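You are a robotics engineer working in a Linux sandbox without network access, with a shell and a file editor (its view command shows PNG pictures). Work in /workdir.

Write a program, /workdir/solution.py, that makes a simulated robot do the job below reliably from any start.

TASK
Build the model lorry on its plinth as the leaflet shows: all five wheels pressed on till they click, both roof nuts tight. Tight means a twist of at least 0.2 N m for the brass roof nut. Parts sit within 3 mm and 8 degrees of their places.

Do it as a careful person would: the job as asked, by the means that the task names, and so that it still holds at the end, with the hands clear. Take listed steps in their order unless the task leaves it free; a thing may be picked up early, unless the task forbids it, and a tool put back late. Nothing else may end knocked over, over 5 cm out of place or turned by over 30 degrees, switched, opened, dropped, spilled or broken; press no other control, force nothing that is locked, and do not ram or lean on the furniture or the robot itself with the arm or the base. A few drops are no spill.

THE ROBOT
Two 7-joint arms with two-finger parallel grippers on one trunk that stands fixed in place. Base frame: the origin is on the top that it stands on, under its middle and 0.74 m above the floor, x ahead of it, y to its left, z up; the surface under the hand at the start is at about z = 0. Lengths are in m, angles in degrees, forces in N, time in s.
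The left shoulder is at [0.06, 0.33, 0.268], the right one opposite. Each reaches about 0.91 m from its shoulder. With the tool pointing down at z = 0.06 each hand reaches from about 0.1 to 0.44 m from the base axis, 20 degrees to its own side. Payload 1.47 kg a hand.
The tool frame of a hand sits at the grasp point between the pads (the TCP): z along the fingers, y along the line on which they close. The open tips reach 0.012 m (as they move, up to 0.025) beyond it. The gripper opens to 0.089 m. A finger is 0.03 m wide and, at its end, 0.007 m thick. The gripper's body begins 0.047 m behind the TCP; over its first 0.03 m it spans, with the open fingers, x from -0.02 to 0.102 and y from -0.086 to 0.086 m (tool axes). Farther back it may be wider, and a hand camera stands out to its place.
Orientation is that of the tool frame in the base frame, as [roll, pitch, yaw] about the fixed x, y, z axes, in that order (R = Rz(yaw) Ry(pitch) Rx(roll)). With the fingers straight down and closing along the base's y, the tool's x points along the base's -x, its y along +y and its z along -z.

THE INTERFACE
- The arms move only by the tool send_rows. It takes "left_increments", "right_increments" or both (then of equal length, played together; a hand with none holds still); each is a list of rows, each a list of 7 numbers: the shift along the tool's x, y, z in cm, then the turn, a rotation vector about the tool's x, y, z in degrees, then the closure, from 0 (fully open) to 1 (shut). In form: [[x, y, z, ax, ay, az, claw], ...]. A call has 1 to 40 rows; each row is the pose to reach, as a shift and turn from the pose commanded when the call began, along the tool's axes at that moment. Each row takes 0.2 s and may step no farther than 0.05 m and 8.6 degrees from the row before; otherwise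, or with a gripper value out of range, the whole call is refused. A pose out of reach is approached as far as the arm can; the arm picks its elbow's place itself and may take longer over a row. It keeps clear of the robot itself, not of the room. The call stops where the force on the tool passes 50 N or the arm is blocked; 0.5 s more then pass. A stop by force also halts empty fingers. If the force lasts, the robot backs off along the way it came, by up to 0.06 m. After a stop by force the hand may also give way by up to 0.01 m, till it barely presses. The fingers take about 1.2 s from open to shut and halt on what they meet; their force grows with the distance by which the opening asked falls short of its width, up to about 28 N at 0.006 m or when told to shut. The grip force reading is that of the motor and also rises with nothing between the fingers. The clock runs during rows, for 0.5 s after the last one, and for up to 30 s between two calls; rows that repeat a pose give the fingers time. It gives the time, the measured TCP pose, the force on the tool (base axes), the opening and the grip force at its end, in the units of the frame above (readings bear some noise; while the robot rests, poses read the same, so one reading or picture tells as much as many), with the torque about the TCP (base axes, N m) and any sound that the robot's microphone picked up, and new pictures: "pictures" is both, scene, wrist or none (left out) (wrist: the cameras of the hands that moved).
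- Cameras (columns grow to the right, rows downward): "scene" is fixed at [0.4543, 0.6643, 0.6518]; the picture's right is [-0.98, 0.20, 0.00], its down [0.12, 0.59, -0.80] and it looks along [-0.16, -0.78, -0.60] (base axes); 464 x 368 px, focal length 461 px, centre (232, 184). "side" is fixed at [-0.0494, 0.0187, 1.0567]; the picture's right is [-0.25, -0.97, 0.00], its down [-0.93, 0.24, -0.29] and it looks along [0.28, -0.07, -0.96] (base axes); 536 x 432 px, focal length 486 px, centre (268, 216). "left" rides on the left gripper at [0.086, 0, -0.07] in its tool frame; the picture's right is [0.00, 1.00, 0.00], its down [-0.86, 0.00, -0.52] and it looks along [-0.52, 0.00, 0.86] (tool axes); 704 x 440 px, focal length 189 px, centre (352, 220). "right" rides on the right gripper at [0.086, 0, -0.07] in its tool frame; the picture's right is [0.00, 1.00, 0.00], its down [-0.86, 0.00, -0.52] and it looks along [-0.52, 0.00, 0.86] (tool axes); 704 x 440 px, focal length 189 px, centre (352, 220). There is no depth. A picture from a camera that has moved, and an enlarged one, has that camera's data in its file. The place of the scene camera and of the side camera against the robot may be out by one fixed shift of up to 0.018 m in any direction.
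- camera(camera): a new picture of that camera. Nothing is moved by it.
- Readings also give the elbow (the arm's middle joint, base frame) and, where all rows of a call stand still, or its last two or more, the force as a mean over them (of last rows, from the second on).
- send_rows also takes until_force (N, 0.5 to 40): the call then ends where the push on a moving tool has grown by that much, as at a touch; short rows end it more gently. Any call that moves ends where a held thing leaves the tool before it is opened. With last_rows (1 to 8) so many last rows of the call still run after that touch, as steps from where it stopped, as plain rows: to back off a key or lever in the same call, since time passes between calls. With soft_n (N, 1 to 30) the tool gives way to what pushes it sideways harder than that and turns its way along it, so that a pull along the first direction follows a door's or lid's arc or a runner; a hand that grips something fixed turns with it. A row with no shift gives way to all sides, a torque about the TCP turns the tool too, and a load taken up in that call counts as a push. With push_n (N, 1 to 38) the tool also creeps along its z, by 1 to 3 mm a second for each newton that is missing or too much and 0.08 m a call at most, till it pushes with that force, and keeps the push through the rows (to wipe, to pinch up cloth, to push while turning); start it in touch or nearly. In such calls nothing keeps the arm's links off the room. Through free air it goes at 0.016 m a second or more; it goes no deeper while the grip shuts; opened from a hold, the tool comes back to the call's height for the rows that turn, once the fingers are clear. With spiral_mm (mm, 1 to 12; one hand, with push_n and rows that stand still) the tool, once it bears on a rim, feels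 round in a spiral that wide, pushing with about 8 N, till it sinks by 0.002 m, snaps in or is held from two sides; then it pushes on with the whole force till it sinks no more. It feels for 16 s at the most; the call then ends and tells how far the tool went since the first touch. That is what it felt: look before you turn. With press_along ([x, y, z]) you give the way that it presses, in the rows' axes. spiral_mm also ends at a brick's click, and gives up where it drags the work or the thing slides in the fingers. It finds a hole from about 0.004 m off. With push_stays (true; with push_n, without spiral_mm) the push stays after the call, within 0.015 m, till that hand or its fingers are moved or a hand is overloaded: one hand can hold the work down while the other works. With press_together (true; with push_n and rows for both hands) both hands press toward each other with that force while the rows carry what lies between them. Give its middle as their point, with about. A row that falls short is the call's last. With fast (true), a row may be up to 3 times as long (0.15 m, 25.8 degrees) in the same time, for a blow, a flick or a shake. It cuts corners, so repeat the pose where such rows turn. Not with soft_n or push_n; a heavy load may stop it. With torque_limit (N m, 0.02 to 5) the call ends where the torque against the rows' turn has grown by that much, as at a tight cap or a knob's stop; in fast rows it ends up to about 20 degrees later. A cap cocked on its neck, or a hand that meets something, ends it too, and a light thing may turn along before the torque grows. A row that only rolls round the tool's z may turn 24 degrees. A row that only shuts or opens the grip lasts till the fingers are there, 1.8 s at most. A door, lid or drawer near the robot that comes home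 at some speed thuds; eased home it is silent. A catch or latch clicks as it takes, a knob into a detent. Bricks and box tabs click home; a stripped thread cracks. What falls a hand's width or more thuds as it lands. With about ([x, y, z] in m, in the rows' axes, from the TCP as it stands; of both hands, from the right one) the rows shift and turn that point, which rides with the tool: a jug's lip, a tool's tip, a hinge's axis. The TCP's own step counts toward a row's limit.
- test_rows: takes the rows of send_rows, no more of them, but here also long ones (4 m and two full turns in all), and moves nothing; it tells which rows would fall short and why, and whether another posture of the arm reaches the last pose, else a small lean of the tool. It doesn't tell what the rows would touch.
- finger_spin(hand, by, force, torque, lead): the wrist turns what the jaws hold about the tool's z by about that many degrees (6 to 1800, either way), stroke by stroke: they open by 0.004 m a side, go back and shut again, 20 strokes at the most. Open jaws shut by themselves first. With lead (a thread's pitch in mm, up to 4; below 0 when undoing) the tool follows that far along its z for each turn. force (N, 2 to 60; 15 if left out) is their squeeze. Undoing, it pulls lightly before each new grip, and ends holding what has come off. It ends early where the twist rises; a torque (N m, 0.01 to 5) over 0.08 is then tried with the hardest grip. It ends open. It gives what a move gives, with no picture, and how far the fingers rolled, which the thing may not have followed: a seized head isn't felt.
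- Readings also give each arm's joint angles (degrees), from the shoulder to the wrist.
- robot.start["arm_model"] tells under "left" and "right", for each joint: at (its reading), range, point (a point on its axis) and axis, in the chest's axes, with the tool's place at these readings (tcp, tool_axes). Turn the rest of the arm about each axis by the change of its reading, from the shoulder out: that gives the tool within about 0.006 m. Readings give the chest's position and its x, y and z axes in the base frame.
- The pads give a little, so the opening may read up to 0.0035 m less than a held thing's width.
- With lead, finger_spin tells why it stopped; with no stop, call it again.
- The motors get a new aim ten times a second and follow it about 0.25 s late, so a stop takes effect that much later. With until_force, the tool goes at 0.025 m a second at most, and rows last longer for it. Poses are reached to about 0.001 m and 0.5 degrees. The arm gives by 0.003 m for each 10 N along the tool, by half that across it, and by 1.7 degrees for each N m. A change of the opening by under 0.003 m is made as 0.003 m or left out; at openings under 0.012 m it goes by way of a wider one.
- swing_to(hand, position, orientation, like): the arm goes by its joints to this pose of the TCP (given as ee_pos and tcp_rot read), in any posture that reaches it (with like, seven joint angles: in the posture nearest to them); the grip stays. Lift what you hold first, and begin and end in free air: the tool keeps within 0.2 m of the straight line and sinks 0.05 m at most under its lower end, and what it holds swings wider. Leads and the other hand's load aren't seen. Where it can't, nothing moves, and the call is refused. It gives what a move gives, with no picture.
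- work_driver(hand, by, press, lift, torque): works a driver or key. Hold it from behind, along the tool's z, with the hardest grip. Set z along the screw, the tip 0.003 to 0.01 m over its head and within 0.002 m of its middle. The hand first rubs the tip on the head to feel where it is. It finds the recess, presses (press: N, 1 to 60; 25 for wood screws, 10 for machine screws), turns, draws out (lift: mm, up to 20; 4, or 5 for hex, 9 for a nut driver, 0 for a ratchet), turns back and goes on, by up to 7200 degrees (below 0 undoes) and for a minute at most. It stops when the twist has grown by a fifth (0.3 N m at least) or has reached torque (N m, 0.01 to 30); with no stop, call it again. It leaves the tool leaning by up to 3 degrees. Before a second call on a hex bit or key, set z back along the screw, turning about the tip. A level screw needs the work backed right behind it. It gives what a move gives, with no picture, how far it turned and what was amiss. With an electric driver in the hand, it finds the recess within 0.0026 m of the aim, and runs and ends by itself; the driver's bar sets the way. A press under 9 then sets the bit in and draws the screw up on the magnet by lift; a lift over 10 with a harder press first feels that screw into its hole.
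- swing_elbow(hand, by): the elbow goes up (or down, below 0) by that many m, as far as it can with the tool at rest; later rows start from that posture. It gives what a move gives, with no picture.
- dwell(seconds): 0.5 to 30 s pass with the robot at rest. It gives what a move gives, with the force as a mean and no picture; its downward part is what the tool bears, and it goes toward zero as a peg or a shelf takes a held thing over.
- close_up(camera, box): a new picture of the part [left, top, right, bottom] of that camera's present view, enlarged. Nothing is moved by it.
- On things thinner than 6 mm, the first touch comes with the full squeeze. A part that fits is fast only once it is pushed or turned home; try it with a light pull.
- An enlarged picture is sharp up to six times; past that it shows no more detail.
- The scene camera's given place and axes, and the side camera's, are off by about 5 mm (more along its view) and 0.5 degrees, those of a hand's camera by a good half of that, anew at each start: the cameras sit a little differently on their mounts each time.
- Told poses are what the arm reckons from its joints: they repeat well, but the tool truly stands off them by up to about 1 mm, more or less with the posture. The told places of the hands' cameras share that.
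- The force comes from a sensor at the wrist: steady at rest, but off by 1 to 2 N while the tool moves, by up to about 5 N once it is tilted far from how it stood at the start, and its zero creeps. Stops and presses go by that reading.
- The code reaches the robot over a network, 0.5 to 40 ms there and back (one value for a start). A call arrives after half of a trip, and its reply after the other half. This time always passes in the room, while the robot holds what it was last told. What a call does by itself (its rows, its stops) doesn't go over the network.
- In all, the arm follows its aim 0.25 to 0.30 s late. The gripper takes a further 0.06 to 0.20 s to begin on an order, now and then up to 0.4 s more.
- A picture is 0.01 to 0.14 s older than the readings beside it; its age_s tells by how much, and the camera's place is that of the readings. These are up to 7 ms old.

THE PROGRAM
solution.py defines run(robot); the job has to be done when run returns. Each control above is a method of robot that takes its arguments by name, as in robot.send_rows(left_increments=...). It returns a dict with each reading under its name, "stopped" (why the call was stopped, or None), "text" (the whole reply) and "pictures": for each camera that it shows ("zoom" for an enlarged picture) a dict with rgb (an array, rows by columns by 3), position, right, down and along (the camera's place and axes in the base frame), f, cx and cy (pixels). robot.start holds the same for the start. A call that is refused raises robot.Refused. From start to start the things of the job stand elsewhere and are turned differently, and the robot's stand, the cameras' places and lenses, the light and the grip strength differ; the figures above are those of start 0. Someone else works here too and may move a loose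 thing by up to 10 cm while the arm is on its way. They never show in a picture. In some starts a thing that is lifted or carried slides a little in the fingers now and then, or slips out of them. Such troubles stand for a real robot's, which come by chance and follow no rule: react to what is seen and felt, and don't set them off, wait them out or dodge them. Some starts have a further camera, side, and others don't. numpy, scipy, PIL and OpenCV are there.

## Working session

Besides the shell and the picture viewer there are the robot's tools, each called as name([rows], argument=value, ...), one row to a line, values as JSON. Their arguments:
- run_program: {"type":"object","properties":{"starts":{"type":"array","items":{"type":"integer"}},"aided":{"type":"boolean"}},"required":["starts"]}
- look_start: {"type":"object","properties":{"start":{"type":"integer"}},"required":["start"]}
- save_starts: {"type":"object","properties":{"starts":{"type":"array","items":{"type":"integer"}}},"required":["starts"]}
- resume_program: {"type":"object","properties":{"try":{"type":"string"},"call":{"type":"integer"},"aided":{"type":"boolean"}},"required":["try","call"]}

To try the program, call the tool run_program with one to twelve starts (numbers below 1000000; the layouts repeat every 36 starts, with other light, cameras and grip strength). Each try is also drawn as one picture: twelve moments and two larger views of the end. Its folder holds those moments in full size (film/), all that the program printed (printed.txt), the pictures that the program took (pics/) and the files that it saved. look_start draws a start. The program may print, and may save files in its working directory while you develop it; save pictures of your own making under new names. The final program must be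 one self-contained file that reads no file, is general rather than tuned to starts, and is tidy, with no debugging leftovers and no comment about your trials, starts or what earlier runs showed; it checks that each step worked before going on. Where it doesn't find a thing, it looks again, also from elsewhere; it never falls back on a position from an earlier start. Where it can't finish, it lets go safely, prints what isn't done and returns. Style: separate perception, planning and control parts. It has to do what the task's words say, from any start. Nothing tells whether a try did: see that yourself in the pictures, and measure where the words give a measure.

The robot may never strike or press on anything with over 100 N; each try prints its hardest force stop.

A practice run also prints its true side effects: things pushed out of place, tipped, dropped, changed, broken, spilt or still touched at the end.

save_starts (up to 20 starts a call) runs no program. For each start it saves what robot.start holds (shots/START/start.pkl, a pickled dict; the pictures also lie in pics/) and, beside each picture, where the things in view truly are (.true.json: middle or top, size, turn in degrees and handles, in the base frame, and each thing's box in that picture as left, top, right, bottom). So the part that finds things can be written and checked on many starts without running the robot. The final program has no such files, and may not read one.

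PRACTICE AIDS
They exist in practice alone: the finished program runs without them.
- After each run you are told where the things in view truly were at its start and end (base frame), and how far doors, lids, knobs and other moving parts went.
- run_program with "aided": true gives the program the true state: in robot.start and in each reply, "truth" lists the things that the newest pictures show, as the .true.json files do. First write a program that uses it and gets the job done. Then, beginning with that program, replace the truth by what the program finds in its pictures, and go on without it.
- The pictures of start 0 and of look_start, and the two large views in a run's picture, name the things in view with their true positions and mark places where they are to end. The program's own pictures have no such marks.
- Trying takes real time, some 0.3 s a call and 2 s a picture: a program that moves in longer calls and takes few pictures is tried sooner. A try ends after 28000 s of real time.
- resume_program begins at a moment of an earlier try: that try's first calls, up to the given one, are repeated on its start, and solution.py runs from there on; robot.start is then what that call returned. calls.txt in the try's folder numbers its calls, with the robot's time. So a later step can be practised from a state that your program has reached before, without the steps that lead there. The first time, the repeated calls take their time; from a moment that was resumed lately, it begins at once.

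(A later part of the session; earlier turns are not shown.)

```bash
cd /workdir && cat src/d3_planner.py src/e1_arm.py
```

```text
TAKING_PLAY = 5 * MM
LEAVING_PLAY = 3.5 * MM
SQUEEZE_OPENING = 76 * MM
NUT_WIDTH = 24.2 * MM
NUT_OPENING = 35 * MM


def opened(width, play):
    """The opening that leaves so much play on each side of a width; the gripper has no small ones."""
    return min(max(width + 2 * play, 13 * MM), FULL_OPENING)


@lru_cache(maxsize=None)
def holds_cleanly(kind, grasp):
    """Whether nothing but the pads touches the part."""
    return draw_hand(grasp.width + MM).distance(carry(inverse(grasp.tool), kind.shape.surface)) > -0.1 * MM


class Berth:
    """A part as it lies, or as it is to be set down in a place, and the ways in which a hand can attend to it there."""

    def __init__(self, reach, part, place=None):
        self.reach, self.part, self.place = reach, part, place
        self.threaded = bool(place and place.threaded)
        where = reach.bench.where(place, 0 if self.threaded else place.short * MM) if place else part.pose
        self.poses = where @ part.kind.twins
        self.others = reach.bench.surface(carry(where, part.kind.shape.middle), part.family)
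        if place and not place.way[2]:
            outside = reach.bench.where(place, (place.entry + 7) * MM)
            self.others = np.vstack([self.others, self.others + where[:3, 3] - outside[:3, 3]])
        moved = inverse(part.pose) if part.load else None
        self.all = skyline(np.vstack([self.others, carry(where, part.kind.shape.surface)] + [
            carry(where @ moved @ thing.pose, thing.kind.shape.surface) for thing in part.family[1:]]))
        self.others = skyline(self.others)
        self._crowding, self._stands = {}, {}

    def awkwardness(self, grasps):
        """For each grasp and each twin, the cost of how far the hand leans and of how low its camera looks from."""
        tools = np.array([grasp.tool for grasp in grasps])
        rising = np.einsum("tj,njk->ntk", self.poses[:, 2, :3], tools[:, :3, :3])
        lean, camera = np.arccos(np.clip(-rising[..., 2], -1, 1)), rising @ CAMERA[:3, 3]
        allowed = (lean < 62 * DEG) & (camera > 0.03)
        if self.threaded:
            allowed &= (lean < 2 * DEG) & (np.abs(tools[:, :2, 3]).max(1, keepdims=True) < 0.1 * MM)
        return np.where(allowed, 0.15 * (lean / (15 * DEG)) ** 1.3 + 15 * np.maximum(0.066 - camera, 0), np.inf)

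    def tools(self, grasp):
        """The tool poses at which the hand has room for a grasp, each with its cost, the least awkward first."""
        costs = self.awkwardness([grasp])[0]
        wide = opened(grasp.width, LEAVING_PLAY if self.place else TAKING_PLAY)
        for twin in np.argsort(costs)[:np.count_nonzero(costs < costs.min() + 0.5)]:
            tool = self.poses[twin] @ grasp.tool
            if (grasp, twin) not in self._crowding:
                cost = crowding(tool, wide, self.all)
                self._crowding[grasp, twin] = cost if cost == np.inf else max(cost, crowding(tool, grasp.width, self.others))
            if self._crowding[grasp, twin] < np.inf:
                yield tool, costs[twin] + self._crowding[grasp, twin]

    def stands(self, arm, wrist, grasps):
        """The best stand for each of those grasps that have one."""
        known = self._stands.setdefault((arm, wrist), {})
        asked = [(grasp, tool, cost) for grasp in grasps if grasp not in known for tool, cost in self.tools(grasp)]
        found = {grasp: [] for grasp in grasps if grasp not in known}
        for (grasp, _, cost), stand in zip(asked, self.reach.stands(arm, wrist, [tool for _, tool, _ in asked])):
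            if stand:
                stand.cost += cost
                found[grasp].append(stand)
        known.update({grasp: cheapest(with_sweeps(all_round) if self.threaded else all_round)
                      for grasp, all_round in found.items()})
        return {grasp: known[grasp] for grasp in grasps if known[grasp]}


def shortlist(*berths, bearable=np.isfinite):
    """The grasps for which the hand has room at all of some berths, with their costs: the best first, a few of a family."""
    kind, listed = berths[0].part.kind, Counter()
    bounds = [grasp.flaw for grasp in kind.grasps] + sum(berth.awkwardness(kind.grasps).min(1) for berth in berths)
    queue = sorted((bounds[index], index, False) for index in np.flatnonzero(bounds < np.inf))
    while queue and bearable(queue[0][0]):
        cost, index, checked = heapq.heappop(queue)
        grasp = kind.grasps[index]
        if listed[grasp.family] == 2:
            continue
        if checked:
            listed[grasp.family] += 1
            yield cost, grasp
        elif all(any(berth.tools(grasp)) for berth in berths) and holds_cleanly(kind, grasp):
            cost = grasp.flaw + sum(next(berth.tools(grasp))[1] for berth in berths)
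            heapq.heappush(queue, (cost, index, True))


@dataclass(eq=False)
class Move:
    """One hand takes a part with a grasp, at a stand, and sets it down in a place."""
    part: Thing
    grasp: Grasp
    stand: Stand
    place: Place
    cost: float


class Planner:
    """Chooses which part is brought how, and where a hand has to stand to make it fast."""

    def __init__(self, bench, reach):
        self.bench = bench
        self.reach = reach

    def transfer(self, first, second, limit=np.inf):
        """The best way for one hand from one berth to another. The first berth is the one asked first."""
        best, ranked = None, shortlist(first, second, bearable=lambda cost: cost < limit)
        sizes = itertools.chain([2], itertools.repeat(8))
        while chunk := list(itertools.islice(ranked, next(sizes))):
            for surcharge, arm, wrist in self.reach.modes():
                here = first.stands(arm, wrist, [grasp for cost, grasp in chunk if cost + surcharge < limit])
                for grasp, stand in second.stands(arm, wrist, list(here)).items():
                    cost = surcharge + grasp.flaw + here[grasp].cost + stand.cost
                    if cost < limit:
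                        best, limit = Move(first.part, grasp, here[grasp], second.place, cost), cost - 0.05
        return best

    def next_move(self, parts, place):
        """The move that brings one of some parts to a place, or else to where it can be taken up better."""
        goals = {part: Berth(self.reach, part, place) for part in parts}
        starts = {part: Berth(self.reach, part) for part in parts}
        best = None
        for part in parts:
            if not best or best.cost > 0.9:
                best = self.transfer(starts[part], goals[part], best.cost if best else np.inf) or best
        for part in parts:
            if not best or best.cost > 3:
                best = cheapest([best, self.relay(starts[part], goals[part])])
        return best

    def relay(self, start, goal):
        """A move to a stop from which the goal can be gained; failing that, one that brings the part nearer to upright."""
        moves, turns = [], []
        for stop in self.stops(start.part):
            between = Berth(self.reach, start.part, stop)
            if move := self.transfer(start, between):
                onward = self.transfer(goal, between)
                move.cost += 1 + (onward.cost if onward else 20 - 5 * stop.axes[2, 2])
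                if onward:
                    moves.append(move)
                elif stop.axes[2, 2] > start.poses[:, 2, 2].max() + 0.3:
                    turns.append(move)
            if len(moves) == 3:
                break
        return cheapest(moves + turns)

    def stops(self, part):
        """Places where a part can be put down for a while: its kind's empty slots, and open spots on the table."""
        kind = part.kind
        yield from (slot for slot in SLOTS if slot.kind is kind and self.bench.bearer(slot) in self.bench.placed
                    and not self.bench.occupant(slot))
        tumbled = not part.bearer and part.pose[2, 2] < 0.9
        spots = self.open_spots(part)
        for rest in kind.rests if tumbled else kind.rests[:1]:
            round_ = kind.turns > 2 and abs(rest[2, 2]) > 0.9
            for spot, yaw in itertools.product(spots, [0] if round_ else np.arange(0, 360, 45) * DEG):
                if kind.turns == 1 or rest[2, 2] < 0.9 or yaw < np.pi:
                    where = pose(spot, turn(Z, yaw)) @ shifted(rest, -carry(rest, kind.shape.middle) * [1, 1, 0])
                    yield Place(kind, None, where[:3, 3] / MM, 3, where[:3, :3])

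    def open_spots(self, part, count=4):
        """A few spots, well apart, with room for a part and within easy reach of both arms if that can be."""
        radius = part.kind.shape.radius
        spots = self.bench.room.open_spots(radius + 0.02)
        room = self.footprint_gaps(spots, part) - radius
        from_feet = np.linalg.norm(spots[:, None] - FEET, axis=-1)
        costs = (from_feet[:, 1:].max(1) - 6 * np.minimum(room, 0.07) - 3 * np.minimum(from_feet.min(1), 0.26))
        chosen = []
        for index in np.argsort(costs):
            if room[index] > 0.025 and all(np.linalg.norm(spots[index] - spot) > 0.09 for spot in chosen):
                chosen.append(spots[index])
        return chosen[:count]

    def footprint_gaps(self, spots, without):
        """How far each of some spots lies from the ground that the things, all but one, stand on."""
        gaps = np.full(len(spots), 1.0)
        for thing in self.bench.standing:
            if thing is not without:
                outline = cv2.convexHull(carry(thing.pose, thing.whole.corners)[:, :2].astype(np.float32))
                gaps = np.minimum(gaps, [-cv2.pointPolygonTest(outline, spot[:2], True) for spot in spots])
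        return gaps

    def putting(self, arm, place):
        """The stand at which an arm can set down in a place what it holds."""
        return Berth(self.reach, arm.held, place).stands(arm, Chain.wrist(arm.posture), [arm.grasp]).get(arm.grasp)

    def squeezing(self, step):
        """A stand with one fingertip on a wheel's hub, just under the axle, and the other behind the deck's pins."""
        side, chassis = step.way[1], self.bench.chassis
        tilt = turn(X, -side * 21 * DEG)
        hub = np.array([step.spot[0], side * 49, AXLE_LEVEL - 5.5]) * MM
        middle = hub + tilt @ [0, -side * 0.0285, tip_reach(0.056)]
        tools = [chassis.pose @ pose(middle, tilt @ hand_down(yaw)) for yaw in (0, np.pi)]
        return self.reach.best_stand(tools, SQUEEZE_OPENING, self.bench.surface(tools[0][:3, 3], chassis.family))

    def _all_round(self, step, height):
        spot = self.bench.where(step, height)[:3, 3]
        return [pose(spot, hand_down(yaw)) for yaw in np.arange(0, 360, 15) * DEG]

    def pressing(self, step):
        """A stand with the shut fingertips a little above the steering wheel."""
        tools = self._all_round(step, 17 * MM + tip_reach(0))
        return self.reach.best_stand(tools, 0, self.bench.surface(tools[0][:3, 3]))

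    def screwing(self, step):
        """A stand with the fingers round a nut, well off the roof."""
        tools = self._all_round(step, 6 * MM + tip_reach(NUT_WIDTH))
        return self.reach.best_stand(tools, NUT_OPENING, np.zeros((0, 3)), turning=True)

    def _in_easy_reach(self, step):
        """Whether an arm can see to a step with an ordinary grasp."""
        on_bed = next(each for each in LEAFLET if each.kind is BED).pose() if step.bearer is BED else np.eye(4)
        where = on_bed @ step.pose()
        direct = Place(step.kind, CHASSIS, where[:3, 3] / MM, step.entry, where[:3, :3], step.way, step.short)
        berth = Berth(self.reach, self.bench.all(step.kind)[0], direct)
        ranked = list(itertools.islice(shortlist(berth), 6))
        grasps = [grasp for cost, grasp in ranked if cost < min(ranked[0][0] + 0.12, 1.0)]
        stands = (stand for _, arm, wrist in self.reach.modes() if not wrist
                  for stand in berth.stands(arm, wrist, grasps).values())
        if not any(stand.cost < 1.5 for stand in stands):
            return False
        return step.kind is not WHEEL or bool((stand := self.squeezing(step)) and stand.cost < 1.6)

    def better_site(self, steps):
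        """A move that shifts the chassis, by as little as will do, to where the arms can see to some steps.

        None if it stands well as it is, or if no such site is near.
        """
        chassis, steps = self.bench.chassis, list(steps)
        home, start = chassis.pose, None
        span = np.arange(-6, 7) * 0.0175
        for x, y, yaw in sorted(itertools.product(span, span, np.arange(-6, 7) * 12 * DEG),
                                key=lambda shift: np.hypot(np.hypot(*shift[:2]), 0.1 * shift[2])):
            site = pose(home[:3, 3] + [x, y, 0], turn(Z, yaw) @ home[:3, :3])
            if start and not self._can_slide(home, site):
                continue
            chassis.pose = site
            hard = next((step for step in steps if not self._in_easy_reach(step)), None)
            chassis.pose = home
            if hard:
                steps.sort(key=lambda step: step is not hard)
                start = start or Berth(self.reach, chassis)
            elif not start:
                break
            elif move := self._sliding(start, Place(CHASSIS, None, site[:3, 3] / MM, 0, site[:3, :3])):
                return move
        return None

    def _can_slide(self, home, site):
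        """Whether the plinth passes everything on its way from one site to another."""
        rim = np.array([(x, y, -DECK) for x in np.linspace(-0.128, 0.128, 14) for y in np.linspace(-0.055, 0.055, 6)
                        if abs(x) > 0.127 or abs(y) > 0.054])
        shift, yaw = site[:3, 3] - home[:3, 3], heading(site @ inverse(home))
        for share, margin in ((1, 0.012), (0.75, 0.006), (0.5, 0.006), (0.25, 0.004)):
            spots = carry(pose(home[:3, 3] + share * shift, turn(Z, share * yaw) @ home[:3, :3]), rim)
            if (np.linalg.norm(spots[:, None] - FEET, axis=-1).min() < 0.075 or spots[:, 0].min() < 0.06
                    or self.bench.room.clearance(spots + 0.01 * Z).min() < margin
                    or self.footprint_gaps(spots, self.bench.chassis).min() < margin):
                return False
        return True

    def _sliding(self, start, site):
        """A move of the chassis that the hand can make without leaving the table."""
        for _, grasp in itertools.islice(shortlist(start, goal := Berth(self.reach, start.part, site)), 12):
            for _, arm, wrist in self.reach.modes():
                here, there = (berth.stands(arm, wrist, [grasp]).get(grasp) for berth in (start, goal))
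                if here and there and grasp.flaw < 0.5 and np.abs(here.above - there.above).max() < 100 * DEG:
                    return Move(start.part, grasp, here, site, here.cost + there.cost)
        return None


# ======================================================================================
# Control
# ======================================================================================

TOUCH = 4.0


class Setback(Exception):
    """Something went wrong that another approach may mend."""


class Upset(Setback):
    """A thing is not where it was, through no fault of the approach."""


class Arm:
    """One arm with its gripper and its camera."""

    def __init__(self, robot, side):
        self.robot = robot
        self.side = side
        self.chain = Chain(robot.start, side)
        self.whole_picture = robot.start["pictures"][side]
        self.reading = robot.start
        self.aim = self.tool
        self.claw = 0.0
        self.mount = CAMERA
        self.calibrated = False
        self.clicks = 0
        self.stand = None
        self.grasp = None
        self.palm = Thing(Kind("hand", Shape(), "dark"))
        self.palm.put(self.tool)

    @property
    def tool(self):
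        axes = Rotation.from_euler("xyz", self.reading[self.side + "_tcp_rot"], degrees=True).as_matrix()
        return pose(self.reading[self.side + "_ee_pos"], axes)

    @property
    def posture(self):
        return np.array(self.reading[self.side + "_joint angles"]) * DEG

    @property
    def opening(self):
        return self.reading[self.side + "_grip_width"]

    @property
    def force(self):
        return np.array(self.reading[self.side + "_wrist_force"])

    @property
    def held(self):
        return self.palm.load[0] if self.palm.load else None

    def _note(self, reply, aim):
        """Keep a reply, and the pose from which the robot will count the next rows. Tells why it stopped, if it did."""
        self.reading = reply
        self.palm.put(self.tool)
        self.clicks += "snap" in str(reply.get("heard"))
        self.aim = self.tool if aim is None or reply["stopped"] or gap(aim, self.tool)[0] > 12 * MM else aim
        part = self.held
        if part and ("left the tool" in str(reply["stopped"]) or self.opening < self.grasp.width - 6 * MM):
            part.lose()
            raise Upset(f"the {part.kind.name} slipped from the {self.side} hand")
        return reply["stopped"]

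    def _rows(self, twists):
        rows = [[*map(float, twist[:3] * 100), *map(float, twist[3:] / DEG), self.claw] for twist in twists]
        return {self.side + "_increments": rows}

    def _send(self, twists, aim, **options):
        return self._note(self.robot.send_rows(**self._rows(twists), **options), aim)

    def _twists(self, targets, stride):
        twists = [np.zeros(6)]
        for target in targets:
            leg = to_twist(inverse(self.aim) @ target) - twists[-1]
            count = np.ceil(max(np.linalg.norm(leg[:3]) / stride, np.linalg.norm(leg[3:]) / (8 * DEG), 1))
            twists += list(twists[-1] + np.linspace(0, 1, min(int(count), 40 // len(targets)) + 1)[1:, None] * leg)
        return twists[1:]

    def reaches(self, *targets):
        return "short by" not in self.robot.test_rows(**self._rows(self._twists(targets, 30 * MM)))["text"]

    def move(self, *targets, stride=30 * MM, **options):
        """Go in straight lines through some poses."""
        return self._send(self._twists(targets, stride), targets[-1], **options)

    def roll(self, angle, stride=23 * DEG, **options):
        """Turn about the fingers' axis."""
        twists = np.linspace(0, angle, int(abs(angle) / stride) + 2)[1:, None] * np.eye(6)[5]
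        return self._send(twists, None if options else self.aim @ from_twist(twists[-1]), **options)

    def stay(self, rows):
        return self._send(np.zeros((rows, 6)), self.aim)

    def swing(self, posture):
        target = self.chain.forward(posture[None])[0][0]
        angles = Rotation.from_matrix(target[:3, :3]).as_euler("xyz", degrees=True)
        reply = self.robot.swing_to(hand=self.side, position=target[:3, 3].tolist(), orientation=angles.tolist(),
                                    like=(posture / DEG).tolist())
        return self._note(reply, target)

    def grip(self, opening):
        self.claw = float(np.clip(1 - opening / FULL_OPENING, 0, 1))
        self.stay(2)

    def closes_on(self, width):
        """Shut the fingers. Tells whether they met something that wide."""
        self.grip(0)
        trace("grip", self, width)
        return max(width - 4 * MM, 0.2 * MM) < self.opening < width + 2 * MM

    def _view(self, picture):
        return View(picture["rgb"], self.tool @ self.mount, picture["f"], (picture["cx"] - 0.5, picture["cy"] - 0.5),
                    (draw_hand(round(self.opening, 4)), self.tool))

    def look(self):
        return self._view(self.robot.camera(camera=self.side)["pictures"][self.side])

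    def look_at(self, points):
        """An enlarged picture that takes in the points."""
        whole = self.whole_picture
        size = np.array(whole["rgb"].shape[1::-1])
        local = carry(inverse(self.tool @ self.mount), points)
        pixels = (whole["cx"], whole["cy"]) + whole["f"] * local[:, :2] / np.maximum(local[:, 2:], 0.01)
        low, high = np.clip([pixels.min(0), pixels.max(0)], 0, size)
        half = size / 2 * np.clip(((high - low) / size).max(), 1 / 6, 1)
        middle = np.clip((low + high) / 2, half, size - half)
        box = np.rint(np.r_[middle - half, middle + half]).astype(int).tolist()
        return self._view(self.robot.close_up(camera=self.side, box=box)["pictures"]["zoom"])

    def calibrate(self):
        """Learn how the camera sits, from a close look at the empty fingers."""
        self.grip(50 * MM)
        tip = tip_reach(self.opening)
        view = self.look_at(carry(self.tool, cuboid((0, 0, tip - 0.018), (0.02, 0.039, 0.022))))
        fit = find_mount(view, self.tool, self.opening)
        trace("mount", fit)
        if fit.support > 0.7:
            self.mount, self.calibrated = fit.pose, True


class Pilot:
    """Gets the arms about, one at a time; the one at work is first in the list."""

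    def __init__(self, arms, reach):
        self.arms = arms
        self.reach = reach

    @staticmethod
    def go(arm, *targets, **options):
        """A move in straight lines that has to arrive."""
        stopped = arm.move(*targets, **options)
        if gap(arm.tool, targets[-1])[0] > 3 * MM:
            raise Setback(f"the {arm.side} hand did not arrive: {stopped}")

    @staticmethod
    def rise(arm):
        """Leave the work straight upward, then by the way that the hand came."""
        if arm.tool[2, 3] < TRAVEL_LEVEL - 0.01:
            level, retreat = TRAVEL_LEVEL, np.zeros(3)
            if arm.stand:
                level, retreat = arm.stand.hover[2, 3], (arm.stand.gate - arm.stand.tool)[:3, 3] * [1, 1, 0]
            arm.move(raised(arm.aim, level), raised(shifted(arm.aim, retreat), TRAVEL_LEVEL))

    def fly(self, arm, goal):
        for _ in range(2):
            for route in itertools.islice(self.reach.routes(arm, goal), 4):
                try:
                    for posture in route:
                        if stopped := arm.swing(posture):
                            raise Setback(f"the {arm.side} arm was stopped: {stopped}")
                    return
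                except arm.robot.Refused:
                    trace("refused")
                    if posture is not route[0]:
                        break
            else:
                break
        raise Setback(f"no way for the {arm.side} arm")

    def park(self, arm):
        self.rise(arm)
        if np.abs(arm.posture - Chain.PARKED)[:6].max() > 15 * DEG:
            self.fly(arm, arm.chain.parked(arm.posture, bool(arm.held)))

    def travel(self, stand):
        """Bring an arm to the gate of a stand, with the other one out of the way."""
        arm = stand.arm
        self.arms.sort(key=lambda each: each is not arm)
        self.park(self.arms[1])
        self.rise(arm)
        arm.stand = stand
        if np.abs(arm.posture - stand.above).max() > 2 * DEG:
            self.fly(arm, stand.above)
        if stand.tool[2, 3] < TRAVEL_LEVEL and not arm.reaches(stand.hover, stand.tool):
            raise Setback(f"the {arm.side} hand cannot get down there")
```

```bash
cd /workdir && cat src/f1_scout.py src/f2_fitter.py src/f3_builder.py; cat exp/dev.py; cat exp/j0.py
```

```text
# ======================================================================================
# The job
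# ======================================================================================

def frame(thing, margin=8 * MM):
    """Points that a picture has to take in to show a thing."""
    corners = carry(thing.pose, thing.kind.shape.corners)
    return np.vstack([corners + offset for offset in cuboid((0, 0, 0), margin)])


class Scout:
    """Finds the things, at the start and whenever one is not where it was."""

    SURVEY = ((0.3, 0.08), (0.3, -0.33), (0.5, -0.15), (0.25, -0.55), (0.5, -0.5), (0.16, -0.05), (0.5, 0.2))

    def __init__(self, bench, reach, pilot):
        self.bench = bench
        self.reach = reach
        self.pilot = pilot

    def survey(self):
        """Map the room from above, and go on looking until the whole kit is found."""
        for spot in self.SURVEY[:2]:
            self.look_round(spot, thorough=True)
        self.search(self.SURVEY[2:])

    def search(self, spots=SURVEY):
        """Look for what is lost: first where it was last seen, then all over the table."""
        last_seen = [thing.last_seen[:2, 3] for thing in self.bench.lost if thing.last_seen is not None]
        for spot in (*last_seen, *spots):
            if self.bench.lost:
                self.look_round(spot)

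    def look_round(self, spot, thorough=False):
        for stand in list(itertools.islice(self.reach.lookouts(np.r_[spot, 0]), 3)):
            if thorough or self.bench.lost:
                try:
                    self.pilot.travel(stand)
                except Setback:
                    continue
                self.scan(stand.arm)
        if not thorough or spot != self.SURVEY[0]:
            self.bench.room.settle()

    def scan(self, arm):
        if not arm.calibrated and not arm.held:
            arm.calibrate()
        view = arm.look()
        self.bench.forget_moved(view)
        closer = []
        for points in self.bench.strangers(view):
            done = any(each.focal > 3 * view.focal and each.inside(each.project(points)).all() for each in closer)
            if self.bench.lost and not done and not self.bench.explains(view, points.mean(0)):
                closer.append(arm.look_at(points))
                self.bench.identify(closer[-1])
        for thing in self.bench.lost:
            self.try_haunts(arm, view, thing)
        self.bench.map_room(view)

    def try_haunts(self, arm, view, thing):
        """See whether a lost thing is in or on another one after all, where it makes no patch of its own."""
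        for mounting, bearer in thing.haunts:
            if bearer is None or bearer in self.bench.placed:
                thing.put(mounting, bearer)
                if view.inside(view.project(thing.middle), 60):
                    if self.bench.measure(arm.look_at(frame(thing)), thing, LOOSE, needed=0.55):
                        return
                thing.put(None)

    def glance(self, arm):
        """Make sure, before the hand goes down, that nothing round it has been moved."""
        if moved := self.bench.forget_moved(arm.look()):
            raise Upset(f"the {moved[0].kind.name} has been moved")

    def check(self, view, thing, spread):
        """Measure a thing that has to be there."""
        if not self.bench.measure(view, thing, spread):
            thing.mark()
            thing.lose()
            raise Setback(f"the {thing.kind.name} is not where it was")


class Fitter:
    """Takes parts up and sets them down."""

    # Where a part that sticks is tried next, across its way in (mm).
    PECKS = ((0, 0), (0, 0), (1.1, 0), (-1.1, 0), (0, 1.1), (0, -1.1), (1.5, 1.5), (-1.5, -1.5), (-1.5, 1.5), (1.5, -1.5))

    def __init__(self, bench, planner, pilot, scout):
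        self.bench = bench
        self.planner = planner
        self.pilot = pilot
        self.scout = scout

    def take(self, move, lift=20 * MM):
        part, grasp, stand, arm = move.part, move.grasp, move.stand, move.stand.arm
        trace("plan", move)
        planned = part.pose
        self.pilot.travel(stand)
        self.scout.glance(arm)
        arm.grip(opened(grasp.width, TAKING_PLAY))
        self.pilot.go(arm, stand.hover)
        self.scout.check(arm.look_at(frame(part)), part, SEATED * 2 if part.root is not part and part.root.kind is CHASSIS else LOOSE)
        tilted = np.linalg.norm(planned[2, :3] - part.pose[2, :3]) > 3 * DEG
        tool = (part.pose if tilted else slid(planned, part.pose)) @ inverse(planned) @ stand.tool
        part.mark()
        self.pilot.go(arm, raised(tool, arm.aim[2, 3]))
        self.pilot.go(arm, tool, until_force=TOUCH)
        if not arm.closes_on(grasp.width):
            arm.grip(opened(grasp.width, TAKING_PLAY))
            part.lose()
            raise Setback(f"the fingers missed the {part.kind.name}")
        arm.grasp = grasp
        part.put(inverse(grasp.tool), arm.palm)
        arm.move(shifted(arm.aim, lift * Z), stride=7 * MM)

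    def carrying(self, arm, place, out, aside=(0, 0)):
        """The tool pose that holds the part so far out of a place, and a little aside (mm)."""
        offset = np.dot(aside, [X, np.cross(place.way, X)]) * MM
        if place.bearer:
            offset = self.bench.bearer(place).pose[:3, :3] @ offset
        return shifted(self.bench.goal(place, arm.held, out * MM), offset) @ inverse(arm.held.mounting)

    def sight(self, arm, place):
        """See the held part and what is to bear it in one picture."""
        part, bearer = arm.held, self.bench.bearer(place)
        spot = self.bench.where(place)[:3, 3]
        around = frame(bearer) if place in SLOTS else cuboid(spot, (0.035, 0.035, 0.005))
        view = arm.look_at(np.vstack([frame(part, 4 * MM), around]))
        across = unit(np.cross(arm.tool[:3, 1], -Z))
        axes = np.transpose([across, np.cross(-Z, across), -Z])
        seen = self.bench.measure(view, part, IN_HAND, axes, 0.45) or self.bench.measure(view, part, SLIPPED, axes, 0.35)
        if bearer:
            self.scout.check(view, bearer.root, LOOSE)
            if bearer.bearer:
                self.bench.measure(view, bearer, SEATED / 2)
        if place.bearer and not seen:
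            raise Setback(f"the {part.kind.name} is not as it was in the hand")

    def set_down(self, arm, place):
        stand = self.planner.putting(arm, place)
        if stand is None:
            raise Setback(f"no way to set the {arm.held.kind.name} down")
        trace("put", stand)
        self.pilot.travel(stand)
        self.scout.glance(arm)
        self.sight(arm, place)
        outside = self.carrying(arm, place, place.entry + 7)
        self.pilot.go(arm, raised(outside, arm.aim[2, 3] if stand.gate[0, 3] == stand.tool[0, 3] else stand.hover[2, 3]), outside, stride=20 * MM)
        attempt = self.thread if place.threaded else self.lower if place.way[2] else self.slide_on
        for aside in self.PECKS if place.bearer else self.PECKS[:1]:
            self.sight(arm, place)
            if attempt(arm, place, aside):
                return self.release(arm, place)
        self.pilot.go(arm, self.carrying(arm, place, place.entry + 7))
        raise Setback(f"the {arm.held.kind.name} does not go in")

    def _out(self, arm, place):
        out = self.bench.misfit(place, arm.held)[0] / MM
        trace("out", arm, place)
        return out

    def lower(self, arm, place, aside):
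        """Let a part down till it touches. Unless it is home then, lift it off again."""
        self.pilot.go(arm, self.carrying(arm, place, min(self._out(arm, place), place.entry + 3), aside))
        arm.move(self.carrying(arm, place, -2.5, aside), stride=2 * MM, until_force=TOUCH)
        if self._out(arm, place) < place.short + 3:
            return True
        arm.move(shifted(arm.aim, 3.5 * MM * Z))
        return False

    def slide_on(self, arm, place, aside):
        """Slide a wheel onto its axle. The plinth gives way too easily to be felt, so the first bit is seen."""
        self.pilot.go(arm, self.carrying(arm, place, place.entry + 3, aside))
        arm.move(self.carrying(arm, place, place.entry - 4.5, aside), stride=2.5 * MM, until_force=TOUCH)
        self.sight(arm, place)
        if self._out(arm, place) > place.entry - 2.8:
            arm.move(self.carrying(arm, place, place.entry + 4, aside))
            return False
        arm.move(self.carrying(arm, place, place.short), stride=2.5 * MM, until_force=TOUCH)
        return True

    def thread(self, arm, place, aside):
        """Start a nut on its stud with a light push, and try it with a light pull."""
        self.pilot.go(arm, self.carrying(arm, place, place.entry + 3, aside))
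        unloaded = arm.force[2]
        arm.move(self.carrying(arm, place, 3, aside), stride=1.5 * MM, until_force=TOUCH)
        self._out(arm, place)
        start = arm.aim
        arm.roll(arm.stand.sweep, 15 * DEG, push_n=4)
        self._out(arm, place)
        for _ in range(4):
            arm.move(shifted(arm.aim, 0.9 * MM * Z))
            trace("pull", arm.force[2] - unloaded, arm.tool[2, 3] / MM)
            if arm.force[2] - unloaded < -2:
                return True
        arm.move(shifted(arm.aim, 3 * MM * Z))
        arm.roll(-rolled(start, arm.aim))
        return False

    def release(self, arm, place):
        """Let go, lift the hand away and see how the part has come to rest."""
        part, bearer = arm.held, self.bench.bearer(place)
        if place.way[2] and not place.threaded:
            home = self.bench.goal(place, part, place.short * MM)
            part.pose = shifted(part.pose, (home[2, 3] - part.pose[2, 3]) * Z)
        part.hand_to(bearer)
        arm.grip(opened(arm.grasp.width, LEAVING_PLAY))
        self.pilot.go(arm, shifted(arm.aim, 0.045 * Z), stride=12 * MM)
        view = arm.look_at(frame(part, 25 * MM))
        if bearer:
            self.bench.measure(view, bearer.root, LOOSE)
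        self.scout.check(view, part, SEATED if bearer else LOOSE)
        trace("released", self.bench, place, part)

    def stow(self, arm):
        """Put what a hand holds on an open spot or into a rack."""
        for stop in self.planner.stops(arm.held):
            if self.planner.putting(arm, stop):
                return self.set_down(arm, stop)
        raise Setback(f"nowhere to put the {arm.held.kind.name}")

    def shift(self, move):
        """Carry the chassis to another site, barely off the table."""
        arm, lift = move.stand.arm, 7 * MM
        self.take(move, lift)
        there = shifted(move.place.pose() @ move.grasp.tool, lift * Z)
        if arm.reaches(there):
            arm.move(there, stride=8 * MM, until_force=8)
        arm.move(shifted(arm.aim, -(lift + MM) * Z), stride=2 * MM, until_force=TOUCH)
        self.release(arm, move.place)


def rolled(first, second):
    """How far a hand that points down has been rolled on from one pose to another, up to nearly a turn."""
    return (heading(inverse(first) @ second) + 10 * DEG) % (2 * np.pi) - 10 * DEG


class Fastener:
    """Presses the wheels home and tightens the nuts."""

    TIGHT = 0.33

    def __init__(self, bench, planner, pilot, scout):
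        self.bench = bench
        self.planner = planner
        self.pilot = pilot
        self.scout = scout

    def _come_down(self, stand, part, opening):
        """Bring a hand to its stand at the lorry, steered by a look from the hover."""
        if stand is None:
            raise Setback(f"no way to get at the {part.kind.name}")
        trace("put", stand)
        arm, planned = stand.arm, self.bench.chassis.pose
        self.pilot.travel(stand)
        self.scout.glance(arm)
        arm.grip(opening)
        self.pilot.go(arm, stand.hover)
        tool = self._steered(stand, part, planned)
        self.pilot.go(arm, raised(tool, arm.aim[2, 3]))
        self.pilot.go(arm, tool, until_force=TOUCH)
        return arm

    def _steered(self, stand, part, planned):
        """A stand's tool pose, moved on the level as the lorry is seen to have been since it was planned."""
        chassis = self.bench.chassis
        self.scout.check(stand.arm.look_at(frame(part, 30 * MM)), chassis, LOOSE)
        return slid(stand.tool, chassis.pose @ inverse(planned) @ stand.tool)

    def squeeze(self, step, wheel):
        """Click a wheel home between the fingers, one on its hub and one behind the deck's pins."""
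        arm = self._come_down(self.planner.squeezing(step), wheel, SQUEEZE_OPENING)
        clicks = arm.clicks
        for _ in range(3):
            if arm.clicks == clicks:
                arm.grip(0)
                arm.stay(3)
                trace("squeezed", arm, arm.clicks - clicks)
                arm.grip(0.07)
        if arm.clicks > clicks:
            wheel.put(step.pose(), self.bench.chassis)
        self.pilot.go(arm, shifted(arm.aim, 0.05 * Z), stride=12 * MM)
        view = arm.look_at(frame(wheel, 25 * MM))
        self.bench.measure(view, self.bench.chassis, LOOSE)
        self.bench.measure(view, wheel, SEATED)
        trace("released", self.bench, step, wheel)

    def press(self, step, wheel):
        """Click the steering wheel home with the shut fingertips."""
        arm = self._come_down(self.planner.pressing(step), wheel, 0)
        clicks, above = arm.clicks, arm.aim
        for force in (15, 22, 30):
            if arm.clicks == clicks:
                arm.move(shifted(above, -24 * MM * Z), stride=MM, until_force=force)
                trace("pressed", arm, arm.clicks - clicks, (above[2, 3] - arm.tool[2, 3]) / MM)
        self.pilot.go(arm, shifted(above, 0.03 * Z))

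    def screw(self, step, nut):
        """Run a nut down stroke by stroke, and tighten it while the hand holds the lorry down."""
        stand, planned = self.planner.screwing(step), self.bench.chassis.pose
        arm = self._come_down(stand, nut, NUT_OPENING)
        for _ in range(int(9 * 2 * np.pi / stand.sweep)):
            if self._stroke(stand, nut, planned, stand.sweep, 23 * DEG, push_n=6, torque_limit=0.15):
                break
        for twist in (self.TIGHT, self.TIGHT, 0.8 * self.TIGHT):
            if self._stroke(stand, nut, planned, 115 * DEG, 3 * DEG, push_n=12, torque_limit=twist):
                break
        else:
            raise Setback("the nut does not come tight")
        nut.put(step.pose(), self.bench.chassis)
        self.pilot.go(arm, shifted(arm.aim, 0.04 * Z), stride=12 * MM)
        self.scout.check(arm.look_at(frame(nut, 25 * MM)), nut, SEATED)
        trace("released", self.bench, step, nut)
        if self.bench.misfit(step, nut)[0] > 2.5 * MM:
            raise Setback("the nut is not down")

    def _stroke(self, stand, nut, planned, angle, stride, **options):
        """Grip the nut, turn it, let go and turn back. Tells whether the twist rose to its limit."""
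        arm = stand.arm
        start = arm.aim
        if not arm.closes_on(NUT_WIDTH):
            arm.grip(NUT_OPENING)
            nut.mark()
            nut.lose()
            raise Setback("the fingers missed the nut")
        stopped = arm.roll(angle, stride, **options)
        trace("stroke", arm, rolled(start, arm.tool) / DEG)
        arm.grip(NUT_OPENING)
        arm.roll(-rolled(start, arm.aim))
        self.pilot.go(arm, self._steered(stand, nut, planned))
        return "torque" in str(stopped)


class Builder:
    """Works through the leaflet, and mends what goes wrong on the way."""

    ATTEMPTS = 14

    def __init__(self, robot):
        self.arms = [Arm(robot, side) for side in ("left", "right")]
        self.bench = Bench()
        self.reach = Reach(self.bench, self.arms)
        self.planner = Planner(self.bench, self.reach)
        self.pilot = Pilot(self.arms, self.reach)
        self.scout = Scout(self.bench, self.reach, self.pilot)
        self.fitter = Fitter(self.bench, self.planner, self.pilot, self.scout)
        self.fastener = Fastener(self.bench, self.planner, self.pilot, self.scout)
        self.fitted = {}
        self.site = None

    @property
    def remaining(self):
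        return [step for step in LEAFLET if step not in self.fitted]

    @property
    def clicks(self):
        return sum(arm.clicks for arm in self.arms)

    def build(self):
        if self.bench.room.field is None:
            self.scout.survey()
        for step in self.remaining:
            trace("step", self, step)
            if not self.carry_out(step):
                break
        self.finish()

    def carry_out(self, step):
        self.reach.shunned.clear()
        clicks = self.clicks
        for _ in range(self.ATTEMPTS):
            try:
                if self.advance(step, clicks):
                    return True
            except Setback as setback:
                print(f"At the {step.kind.name}: {setback}.")
                trace("setback", self, setback)
                if not isinstance(setback, Upset) and self.arms[0].stand:
                    self.reach.shunned.append(self.arms[0].stand)
        return False

    def advance(self, step, clicks):
        """Do the next thing that a step needs, from whatever state. Tells whether the step is done."""
        self.scout.search()
        self.bench.level()
        if self.bench.bearer(step) not in self.bench.placed:
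            raise Upset(f"the {step.bearer.name} is not to be found")
        if arm := next((arm for arm in self.arms if arm.held), None):
            failures = sum(stand.arm is arm for stand in self.reach.shunned[-2:])
            if failures < 2 and self.planner.putting(arm, step):
                self.fitter.set_down(arm, step)
            else:
                self.reach.shunned.append(Stand(self.reach.other(arm), arm.tool, arm.tool, arm.tool, np.full(7, np.inf), 0))
                self.fitter.stow(arm)
        elif part := self.bench.occupant(step):
            return self.make_fast(step, part, clicks)
        elif not self.mend_site():
            parts = [part for part in self.bench.all(step.kind) if part in self.bench.placed and part not in self.fitted.values()]
            move = self.planner.next_move(parts, step)
            if move is None:
                raise Upset(f"no {step.kind.name} can be brought to its place")
            self.fitter.take(move)
            move.part.haunts.append((move.place.pose(move.place.short * MM), self.bench.bearer(move.place)))
            self.fitter.set_down(move.stand.arm, move.place)
        return False

    def mend_site(self):
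        """Shift the chassis if it has come to stand where the arms cannot work on it. Tells whether it was shifted."""
        if self.site is not None and np.less(gap(self.site, self.bench.chassis.pose), (0.02, 10 * DEG)).all():
            return False
        move = self.planner.better_site(self.remaining)
        if move:
            self.fitter.shift(move)
        self.site = self.bench.chassis.pose
        return bool(move)

    def make_fast(self, step, part, clicks):
        if step.kind is NUT:
            self.fastener.screw(step, part)
        elif step.kind in (WHEEL, STEERING_WHEEL):
            if self.clicks == clicks:
                (self.fastener.squeeze if step.kind is WHEEL else self.fastener.press)(step, part)
            if self.clicks == clicks:
                raise Setback(f"the {step.kind.name} has not clicked")
        self.fitted[step] = part
        return True

    def finish(self):
        """Put down what is still held, take the hands away and tell what is not done."""
        for arm in list(self.arms):
            for action in (self.fitter.stow, self.fitter.stow, self.pilot.park):
                try:
                    if arm.held or action == self.pilot.park:
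                        action(arm)
                except Setback as setback:
                    print(f"At the end: {setback}.")
        names = [step.kind.name for step in self.remaining]
        print("Not done: " + ", ".join(names) + "." if names else "The lorry is built.")


def run(robot):
    Builder(robot).build()


import pickle, time, os, glob
np.set_printoptions(precision=2, suppress=True, linewidth=170)
VIEWS, STATES, LOG, CALLS = [], {}, open('log.txt', 'w'), [0]
RESUME = None
def say(*a):
    print(CALLS[0], *a, file=LOG, flush=True)
_view0 = Arm._view
def _logged(self, picture):
    v = _view0(self, picture)
    with open('views.pkl', 'ab') as f:
        pickle.dump(dict(clock=self.reading['clock'], side=self.side, tool=self.tool, opening=self.opening, mount=self.mount, call=CALLS[0],
                      f=v.focal, centre=v.centre, sum=int(picture['rgb'][::7, ::7].sum()), posture=self.posture, state=snapshot(B[0], False) if B else None), f)
    return v
Arm._view = _logged
B = []
def snapshot(b, full=True):
    T = b.bench.things + [a.palm for a in sorted(b.arms, key=lambda a: a.side)]
    ix = lambda t: T.index(t) if t else None
    d = dict(things=[(t.mounting, ix(t.bearer)) for t in T], fitted={LEAFLET.index(s): T.index(t) for s, t in b.fitted.items()})
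    if full:
        d.update(heights=b.bench.room.heights.astype(np.float16), first=b.arms[0].side, site=b.site, lore=[(t.last_seen, [(m, ix(x)) for m, x in t.haunts]) for t in T],
                 arms={a.side: dict(reading={k: v for k, v in a.reading.items() if k not in ('pictures', 'truth')}, aim=a.aim, claw=a.claw, mount=a.mount, calibrated=a.calibrated) for a in b.arms},
                 more={a.side: (a.stand and (a.stand.tool, a.stand.hover, a.stand.gate, a.stand.above, a.stand.cost, a.stand.sweep), a.grasp and (a.grasp.tool, a.grasp.width, a.grasp.flaw)) for a in b.arms})
    return d
def restore(b, d):
    T = b.bench.things + [a.palm for a in sorted(b.arms, key=lambda a: a.side)]
    for t, (m, i) in zip(T, d['things']): t.put(m, None if i is None else T[i])
    b.fitted.update({LEAFLET[s]: T[t] for s, t in d['fitted'].items()})
    if 'heights' in d:
        b.bench.room.heights = d['heights'].astype(float); b.bench.room.settle(); b.site = d.get('site')
        for a in b.arms: a.__dict__.update(d['arms'][a.side])
        for t, (seen, haunts) in zip(T, d.get('lore', [])): t.last_seen, t.haunts = seen, [(m, None if i is None else T[i]) for m, i in haunts]
        for a in b.arms if 'more' in d else []:
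            s, g = d['more'][a.side]; a.stand, a.grasp = s and Stand(a, *s), g and Grasp(*g)
        b.arms.sort(key=lambda a: a.side != d['first'])
def keep(b, key=None):
    STATES[key or CALLS[0]] = snapshot(b); pickle.dump(STATES, open('states.pkl', 'wb'))
def tw(t): return np.r_[t[:3] / MM, t[3:] / DEG].round(1)
TRUTH = [None]
def versus(kind, where):
    m = carry(where, kind.shape.middle); T = TRUTH[0] or []
    T = T['things'] if isinstance(T, dict) else T
    t = min(T, key=lambda t: np.linalg.norm(t['centre'] - m), default=None)
    return 'err %s' % ((m - t['centre']) / MM).round(1) if t and np.linalg.norm(t['centre'] - m) < .012 else ''
def told(s): return '%s lean %.0f %s cost %.2f ret %.2f sweep %.0f' % (s.arm.side, np.arccos(min(1, -s.tool[2, 2])) / DEG, (s.above / DEG).round().astype(int), s.cost, np.hypot(*(s.gate - s.tool)[:2, 3]), s.sweep / DEG)
def mis(bench, place, part): return 'out %.1f aside %.1f turn %.1f' % tuple(np.array(bench.misfit(place, part)) / [MM, MM, DEG])
def trace(tag, *a):
    if tag == 'measure': say('    measure', a[0].kind.name, 's %.2f m %.3f c %.2f' % (a[1].support, a[2], a[3]), tw(np.r_[a[1].pose[:3, 3] - a[0].pose[:3, 3], to_twist(a[1].pose @ inverse(a[0].pose))[3:]]), versus(a[0].kind, a[1].pose))
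    elif tag == 'identify':
        r = sorted(((round(float(f.support), 2), t.kind.name, (f.pose[:3, 3] / MM).round(), f.pose[2, :3].round(1)) for t, f in a[0].items()), key=lambda x: -x[0])[:2]
        if r and r[0][0] > .2: say('  identify', *r[0], '|', *r[1][:2] if len(r) > 1 else '')
    elif tag == 'mount': say('mount', tw(to_twist(inverse(CAMERA) @ a[0].pose)), round(a[0].support, 2))
    elif tag == 'plan':
        m = a[0]; say('  plan', m.part.kind.name, (m.part.middle / MM).round(), 'to', m.place.bearer.name if m.place.bearer else 'TABLE %s' % np.round(m.place.spot), 'w %.1f' % (m.grasp.width / MM), 'tip', (carry(m.grasp.tool, tip_reach(m.grasp.width) * Z) / MM).round(), 'total %.2f' % m.cost, told(m.stand))
    elif tag == 'put': say('  put', told(a[0]))
    elif tag == 'grip': say('    grip %.1f (%.1f)' % (a[0].opening / MM, a[1] / MM), a[0].reading[a[0].side + '_gripper_force'])
    elif tag == 'out': say('   ', mis(B[0].bench, a[1], a[0].held), 'F', a[0].force, 'touch' if a[0].reading['stopped'] else '')
    elif tag == 'released': say('  released', mis(*a))
    elif tag == 'squeezed': say('  squeezed %.1f' % (a[0].opening / MM), a[1], a[0].force)
    elif tag == 'pressed': say('  pressed', a[1], '%.1f' % a[2])
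    elif tag == 'stroke': say('  stroke %.0f z %.1f w %.1f' % (a[1], a[0].tool[2, 3] / MM, a[0].opening / MM), a[0].force, a[0].reading[a[0].side + '_ft_torque'], (a[0].posture / DEG).round())
    elif tag == 'step':
        say('STEP', LEAFLET.index(a[1]), a[1].kind.name, 'clock', a[0].arms[0].reading['clock'], 'real %.0f' % (time.time() - T0)); keep(a[0])
    elif tag == 'setback': say('SETBACK', a[1]); keep(a[0])
    else: say(' ', tag, *a)
T0 = time.time()
class Counted:
    def __init__(self, robot, start): self._r = robot; self.start = start; self.Refused = robot.Refused
    def __getattr__(self, name):
        def call(**k):
            try: r = getattr(self._r, name)(**k)
            except self.Refused as e:
                say('   REFUSED', name, np.round(k.get('like', 0)), str(e)[:300]); raise
            CALLS[0] += 1
            if r.get('truth'): TRUTH[0] = r['truth']
            if name == 'test_rows' and 'short by' in r['text']: say('   ?', r['text'][:260])
            if r.get('heard') or (r.get('stopped') and ('until_force' not in k or 'asked' not in r['stopped'])): say('   !', name, str(r.get('stopped'))[:110], r.get('heard'))
            return r
        return call
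def run(robot):
    import traceback
    start = robot.start
    if RESUME:
        folder, call = RESUME; CALLS[0] = call
        start = pickle.load(open(glob.glob(f'/workdir/runs/{folder}/**/first.pkl', recursive=True)[0], 'rb'))
    pickle.dump(start, open('first.pkl', 'wb'))
    b = Builder(Counted(robot, start)); B.append(b)
    if RESUME: restore(b, pickle.load(open(glob.glob(f'/workdir/runs/{folder}/**/states.pkl', recursive=True)[0], 'rb'))[call])
    try: (main if 'main' in globals() else Builder.build)(b)
    except Exception:
        say(traceback.format_exc()); print(traceback.format_exc()[-300:])
    keep(b, 'end')
    say('END real %.0f' % (time.time() - T0), 'fitted', len(b.fitted))
```

```bash
cd /workdir && cat exp/pres.py; cat lab.py; cat dev_tools.py; cat ed.py; ls runs | tail -30; df -h /workdir | tail -1
```

```text
"""present / absent statistics of measure for parts in their places"""
from lab import *
import dev_tools as D, solution as S, collections
R=collections.defaultdict(list); last=[]
S.trace=lambda tag,*a: last.append(a)
for run in sys.argv[1:]:
    cnt=collections.Counter()
    for v in views(run,lambda d:d['call']>40):
        b=D.bench(v.d['state']); held=[t for t in b.things if t.root.kind.name=='hand']
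        if b.chassis not in b.placed or (b.lost and run!='030_start12'): continue
        for k,step in enumerate(LEAFLET):
            if b.bearer(step).root is not b.chassis: continue
            w=b.where(step); c=carry(w,step.kind.shape.middle)
            if not v.inside(v.project(c),70) or v.pixel_size(c)>.45*MM or np.linalg.norm(c-v.d['tool'][:3,3])<.04: continue
            t=b.occupant(step); there=bool(t)
            nxt=len(v.d['state']['fitted'])
            if not(k in (nxt,nxt-1) or not there and k==nxt+1) or cnt[k,there]>=3: continue
            cnt[k,there]+=1
            if not t: t=Thing(step.kind); t.put(step.pose(step.short*MM),b.bearer(step))
            m=t.mounting; b.measure(v,t,ASKEW if step.short else SEATED); a=last[-1]; R[step.kind.name,there].append((a[1].support,a[3]))
            t.put(m,t.bearer) if there else t.put(None)
for k in sorted(R): print(k,' '.join('%.0f/%.0f'%(100*s,100*c) for s,c in sorted(R[k])[::1 if k[1] else -1][:12]))
"""offline helpers on top of the built solution"""
import sys,glob,json,pickle,time,re,os,importlib
sys.path.insert(0,'/workdir')
import numpy as np, cv2
from solution import *
from off import tile, truth
np.set_printoptions(precision=4,suppress=True,linewidth=170)
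def load(f,opening=FULL_OPENING):
    j=json.load(open(f[:-3]+'json')); im=cv2.imread(f)[...,::-1].copy()
    cam=pose(j['position'],straighten(np.transpose([j['right'],j['down'],j['along']])))
    v=View(im,cam,j['f'],(j['cx']-.5,j['cy']-.5),(draw_hand(opening),cam@inverse(CAMERA))); v.name=f.split('/')[-1][:-4]; return v
def files(run,pat='*'):
    return sorted([f for f in glob.glob(f'/workdir/runs/{run}/pics/{pat}.png') if not re.search('scene|side',f.split('/')[-1])],key=lambda f:int(f.split('/')[-1].split('_')[0]))
def bgr(v): return v.rgb[...,::-1].copy()
def overlay(im,v,shape,T,col=(0,255,255)):
    for p in v.edges(shape,T)[1]: im[int(round(p[1])),int(round(p[0]))]=col
    return im
def start(i): return pickle.load(open(f'/workdir/shots/{i%36}/start.pkl','rb'))
def records(run):
    fh=open(glob.glob(f'/workdir/runs/{run}/**/views.pkl',recursive=True)[0],'rb'); L=[]
    while fh.peek(1):
        x=pickle.load(fh); L+=x if isinstance(x,list) else [x]
    return L
def views(run,want=lambda d:True):
    """generator; the pictures are matched by their sums"""
    cache=f'/tmp/sums_{run}.pkl'
    if not os.path.exists(cache): pickle.dump({int(cv2.imread(f)[::7,::7].sum()):f for f in files(run)},open(cache,'wb'))
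    ims=pickle.load(open(cache,'rb'))
    for d in records(run):
        if d['sum'] not in ims or not want(d): continue
        f=ims[d['sum']]; v=View(cv2.imread(f)[...,::-1].copy(),d['tool']@d['mount'],d['f'],d['centre'],(draw_hand(d['opening']),d['tool'])); v.name=f.split('/')[-1][:-4]; v.d=d; yield v
from lab import *
OLD=[0,1,6,10,11,12,13,14,15,16,17,18,2,3,4,5,7,8,9,19,20]   # new index -> index in states of runs <= 027
def states(run):
    S=pickle.load(open(glob.glob(f'/workdir/runs/{run}/**/states.pkl',recursive=True)[0],'rb'))
    if int(run[:3])<=27:
        for d in S.values(): convert(d)
    return S
def convert(d):
    T=[d['things'][i] for i in OLD]
    d['things']=[(m@pose(rotation=ON_EDGE) if 12<=k<16 else m,None if i is None else OLD.index(i)) for k,(m,i) in enumerate(T)]
    d['fitted']={s:OLD.index(t) for s,t in d['fitted'].items()}
    return d
def bench(d,palms=None):
    b=Bench(); T=b.things+(palms or [Thing(Kind('hand',Shape(),'dark')) for _ in range(2)])
    for t,(place,i) in zip(T,d['things']): t.put(place,None if i is None else T[i])
    if 'heights' in d: b.room.heights=d['heights'].astype(float)
    return b
def builder(run,key='end'):
    class R:
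        start=pickle.load(open(glob.glob(f'/workdir/runs/{run}/**/first.pkl',recursive=True)[0],'rb'))
    b=Builder(R); d=states(run)[key]
    T=b.bench.things+[a.palm for a in b.arms]
    for t,(place,i) in zip(T,d['things']): t.put(place,None if i is None else T[i])
    b.fitted.update({LEAFLET[s]:T[t] for s,t in d['fitted'].items()})
    b.bench.room.heights=d['heights'].astype(float); b.bench.room.settle()
    for a in b.arms: a.__dict__.update(d['arms'][a.side])
    for t,(seen,haunts) in zip(T,d.get('lore',[])): t.last_seen,t.haunts=seen,[(m,None if i is None else T[i]) for m,i in haunts]
    for a in b.arms if 'more' in d else []:
        s,g=d['more'][a.side]; a.stand,a.grasp=s and Stand(a,*s),g and Grasp(*g)
    b.arms.sort(key=lambda a:a.side!=d['first'])
    return b
def from_truth(i):
    class R: start=start(i)
    b=Builder(R); t=truth(i); B=b.bench
    def get(n): return [x for x in t if n in x['name']]
    def put(kind,c,yaw,k=0):
        th=B.all(kind)[k]; Rm=turn(Z,yaw*DEG); m=Rm@kind.shape.middle; th.put(pose([c[0]-m[0],c[1]-m[1],0],Rm)@kind.rests[0])
    for n,kind in (('chassis',CHASSIS),('clockwork',CLOCKWORK),('bonnet',BONNET),('radiator',RADIATOR),('seat',SEAT),('cab roof',ROOF),('bed',BED),('steering',STEERING_WHEEL),('nut',NUT)):
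        x=get(n)[0]; put(kind,x['centre'],x['yaw'])
    w=get('lorry wheel'); put(WHEEL_RACK,np.mean([x['centre'] for x in w],0),w[0]['yaw'])
    s=get('board'); c=np.mean([x['centre'] for x in s],0); d=np.subtract(get('tailboard')[0]['centre'],c); put(BOARD_RACK,c,np.arctan2(d[1],d[0])/DEG-90)
    P=np.vstack([carry(x.pose,x.kind.shape.corners) for x in B.placed]); lo,hi=P.min(0)-.12,P.max(0)+.12; S=B.room.spots
    B.room.heights[(S[...,0]<hi[0])&(S[...,1]>min(lo[1],-.5))&(S[...,1]<max(hi[1],.5))]=0; B.room.heights[S[...,0]<.9]*=(np.abs(S[...,1])>1.1)[S[...,0]<.9]; B.room.settle()
    return b
def sub(f,a,b,n=1):
    f='/workdir/src/'+f if not f.startswith('/') else f
    s=open(f).read(); assert a in s,(f,a); open(f,'w').write(s.replace(a,b) if n==0 else s.replace(a,b,n))
def between(f,a,b,new):
    f='/workdir/src/'+f if not f.startswith('/') else f
    s=open(f).read(); i=s.index(a); j=s.index(b,i) if b else len(s); open(f,'w').write(s[:i]+new+s[j:])
015_start9
016_start9
017_start0
018_start0
019_start0
020_start0
021_start0
022_start0
023_start0
024_start0
025_start0
026_start1
026_start10
026_start14
026_start15
026_start16
026_start2
026_start24
026_start27
026_start3
026_start4
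026_start6
026_start9
027_start0
028_start0
029_start0
030_start0
030_start12
030_start17
030_start21
/dev/vda        252G  3.0G   79G   4% /
```

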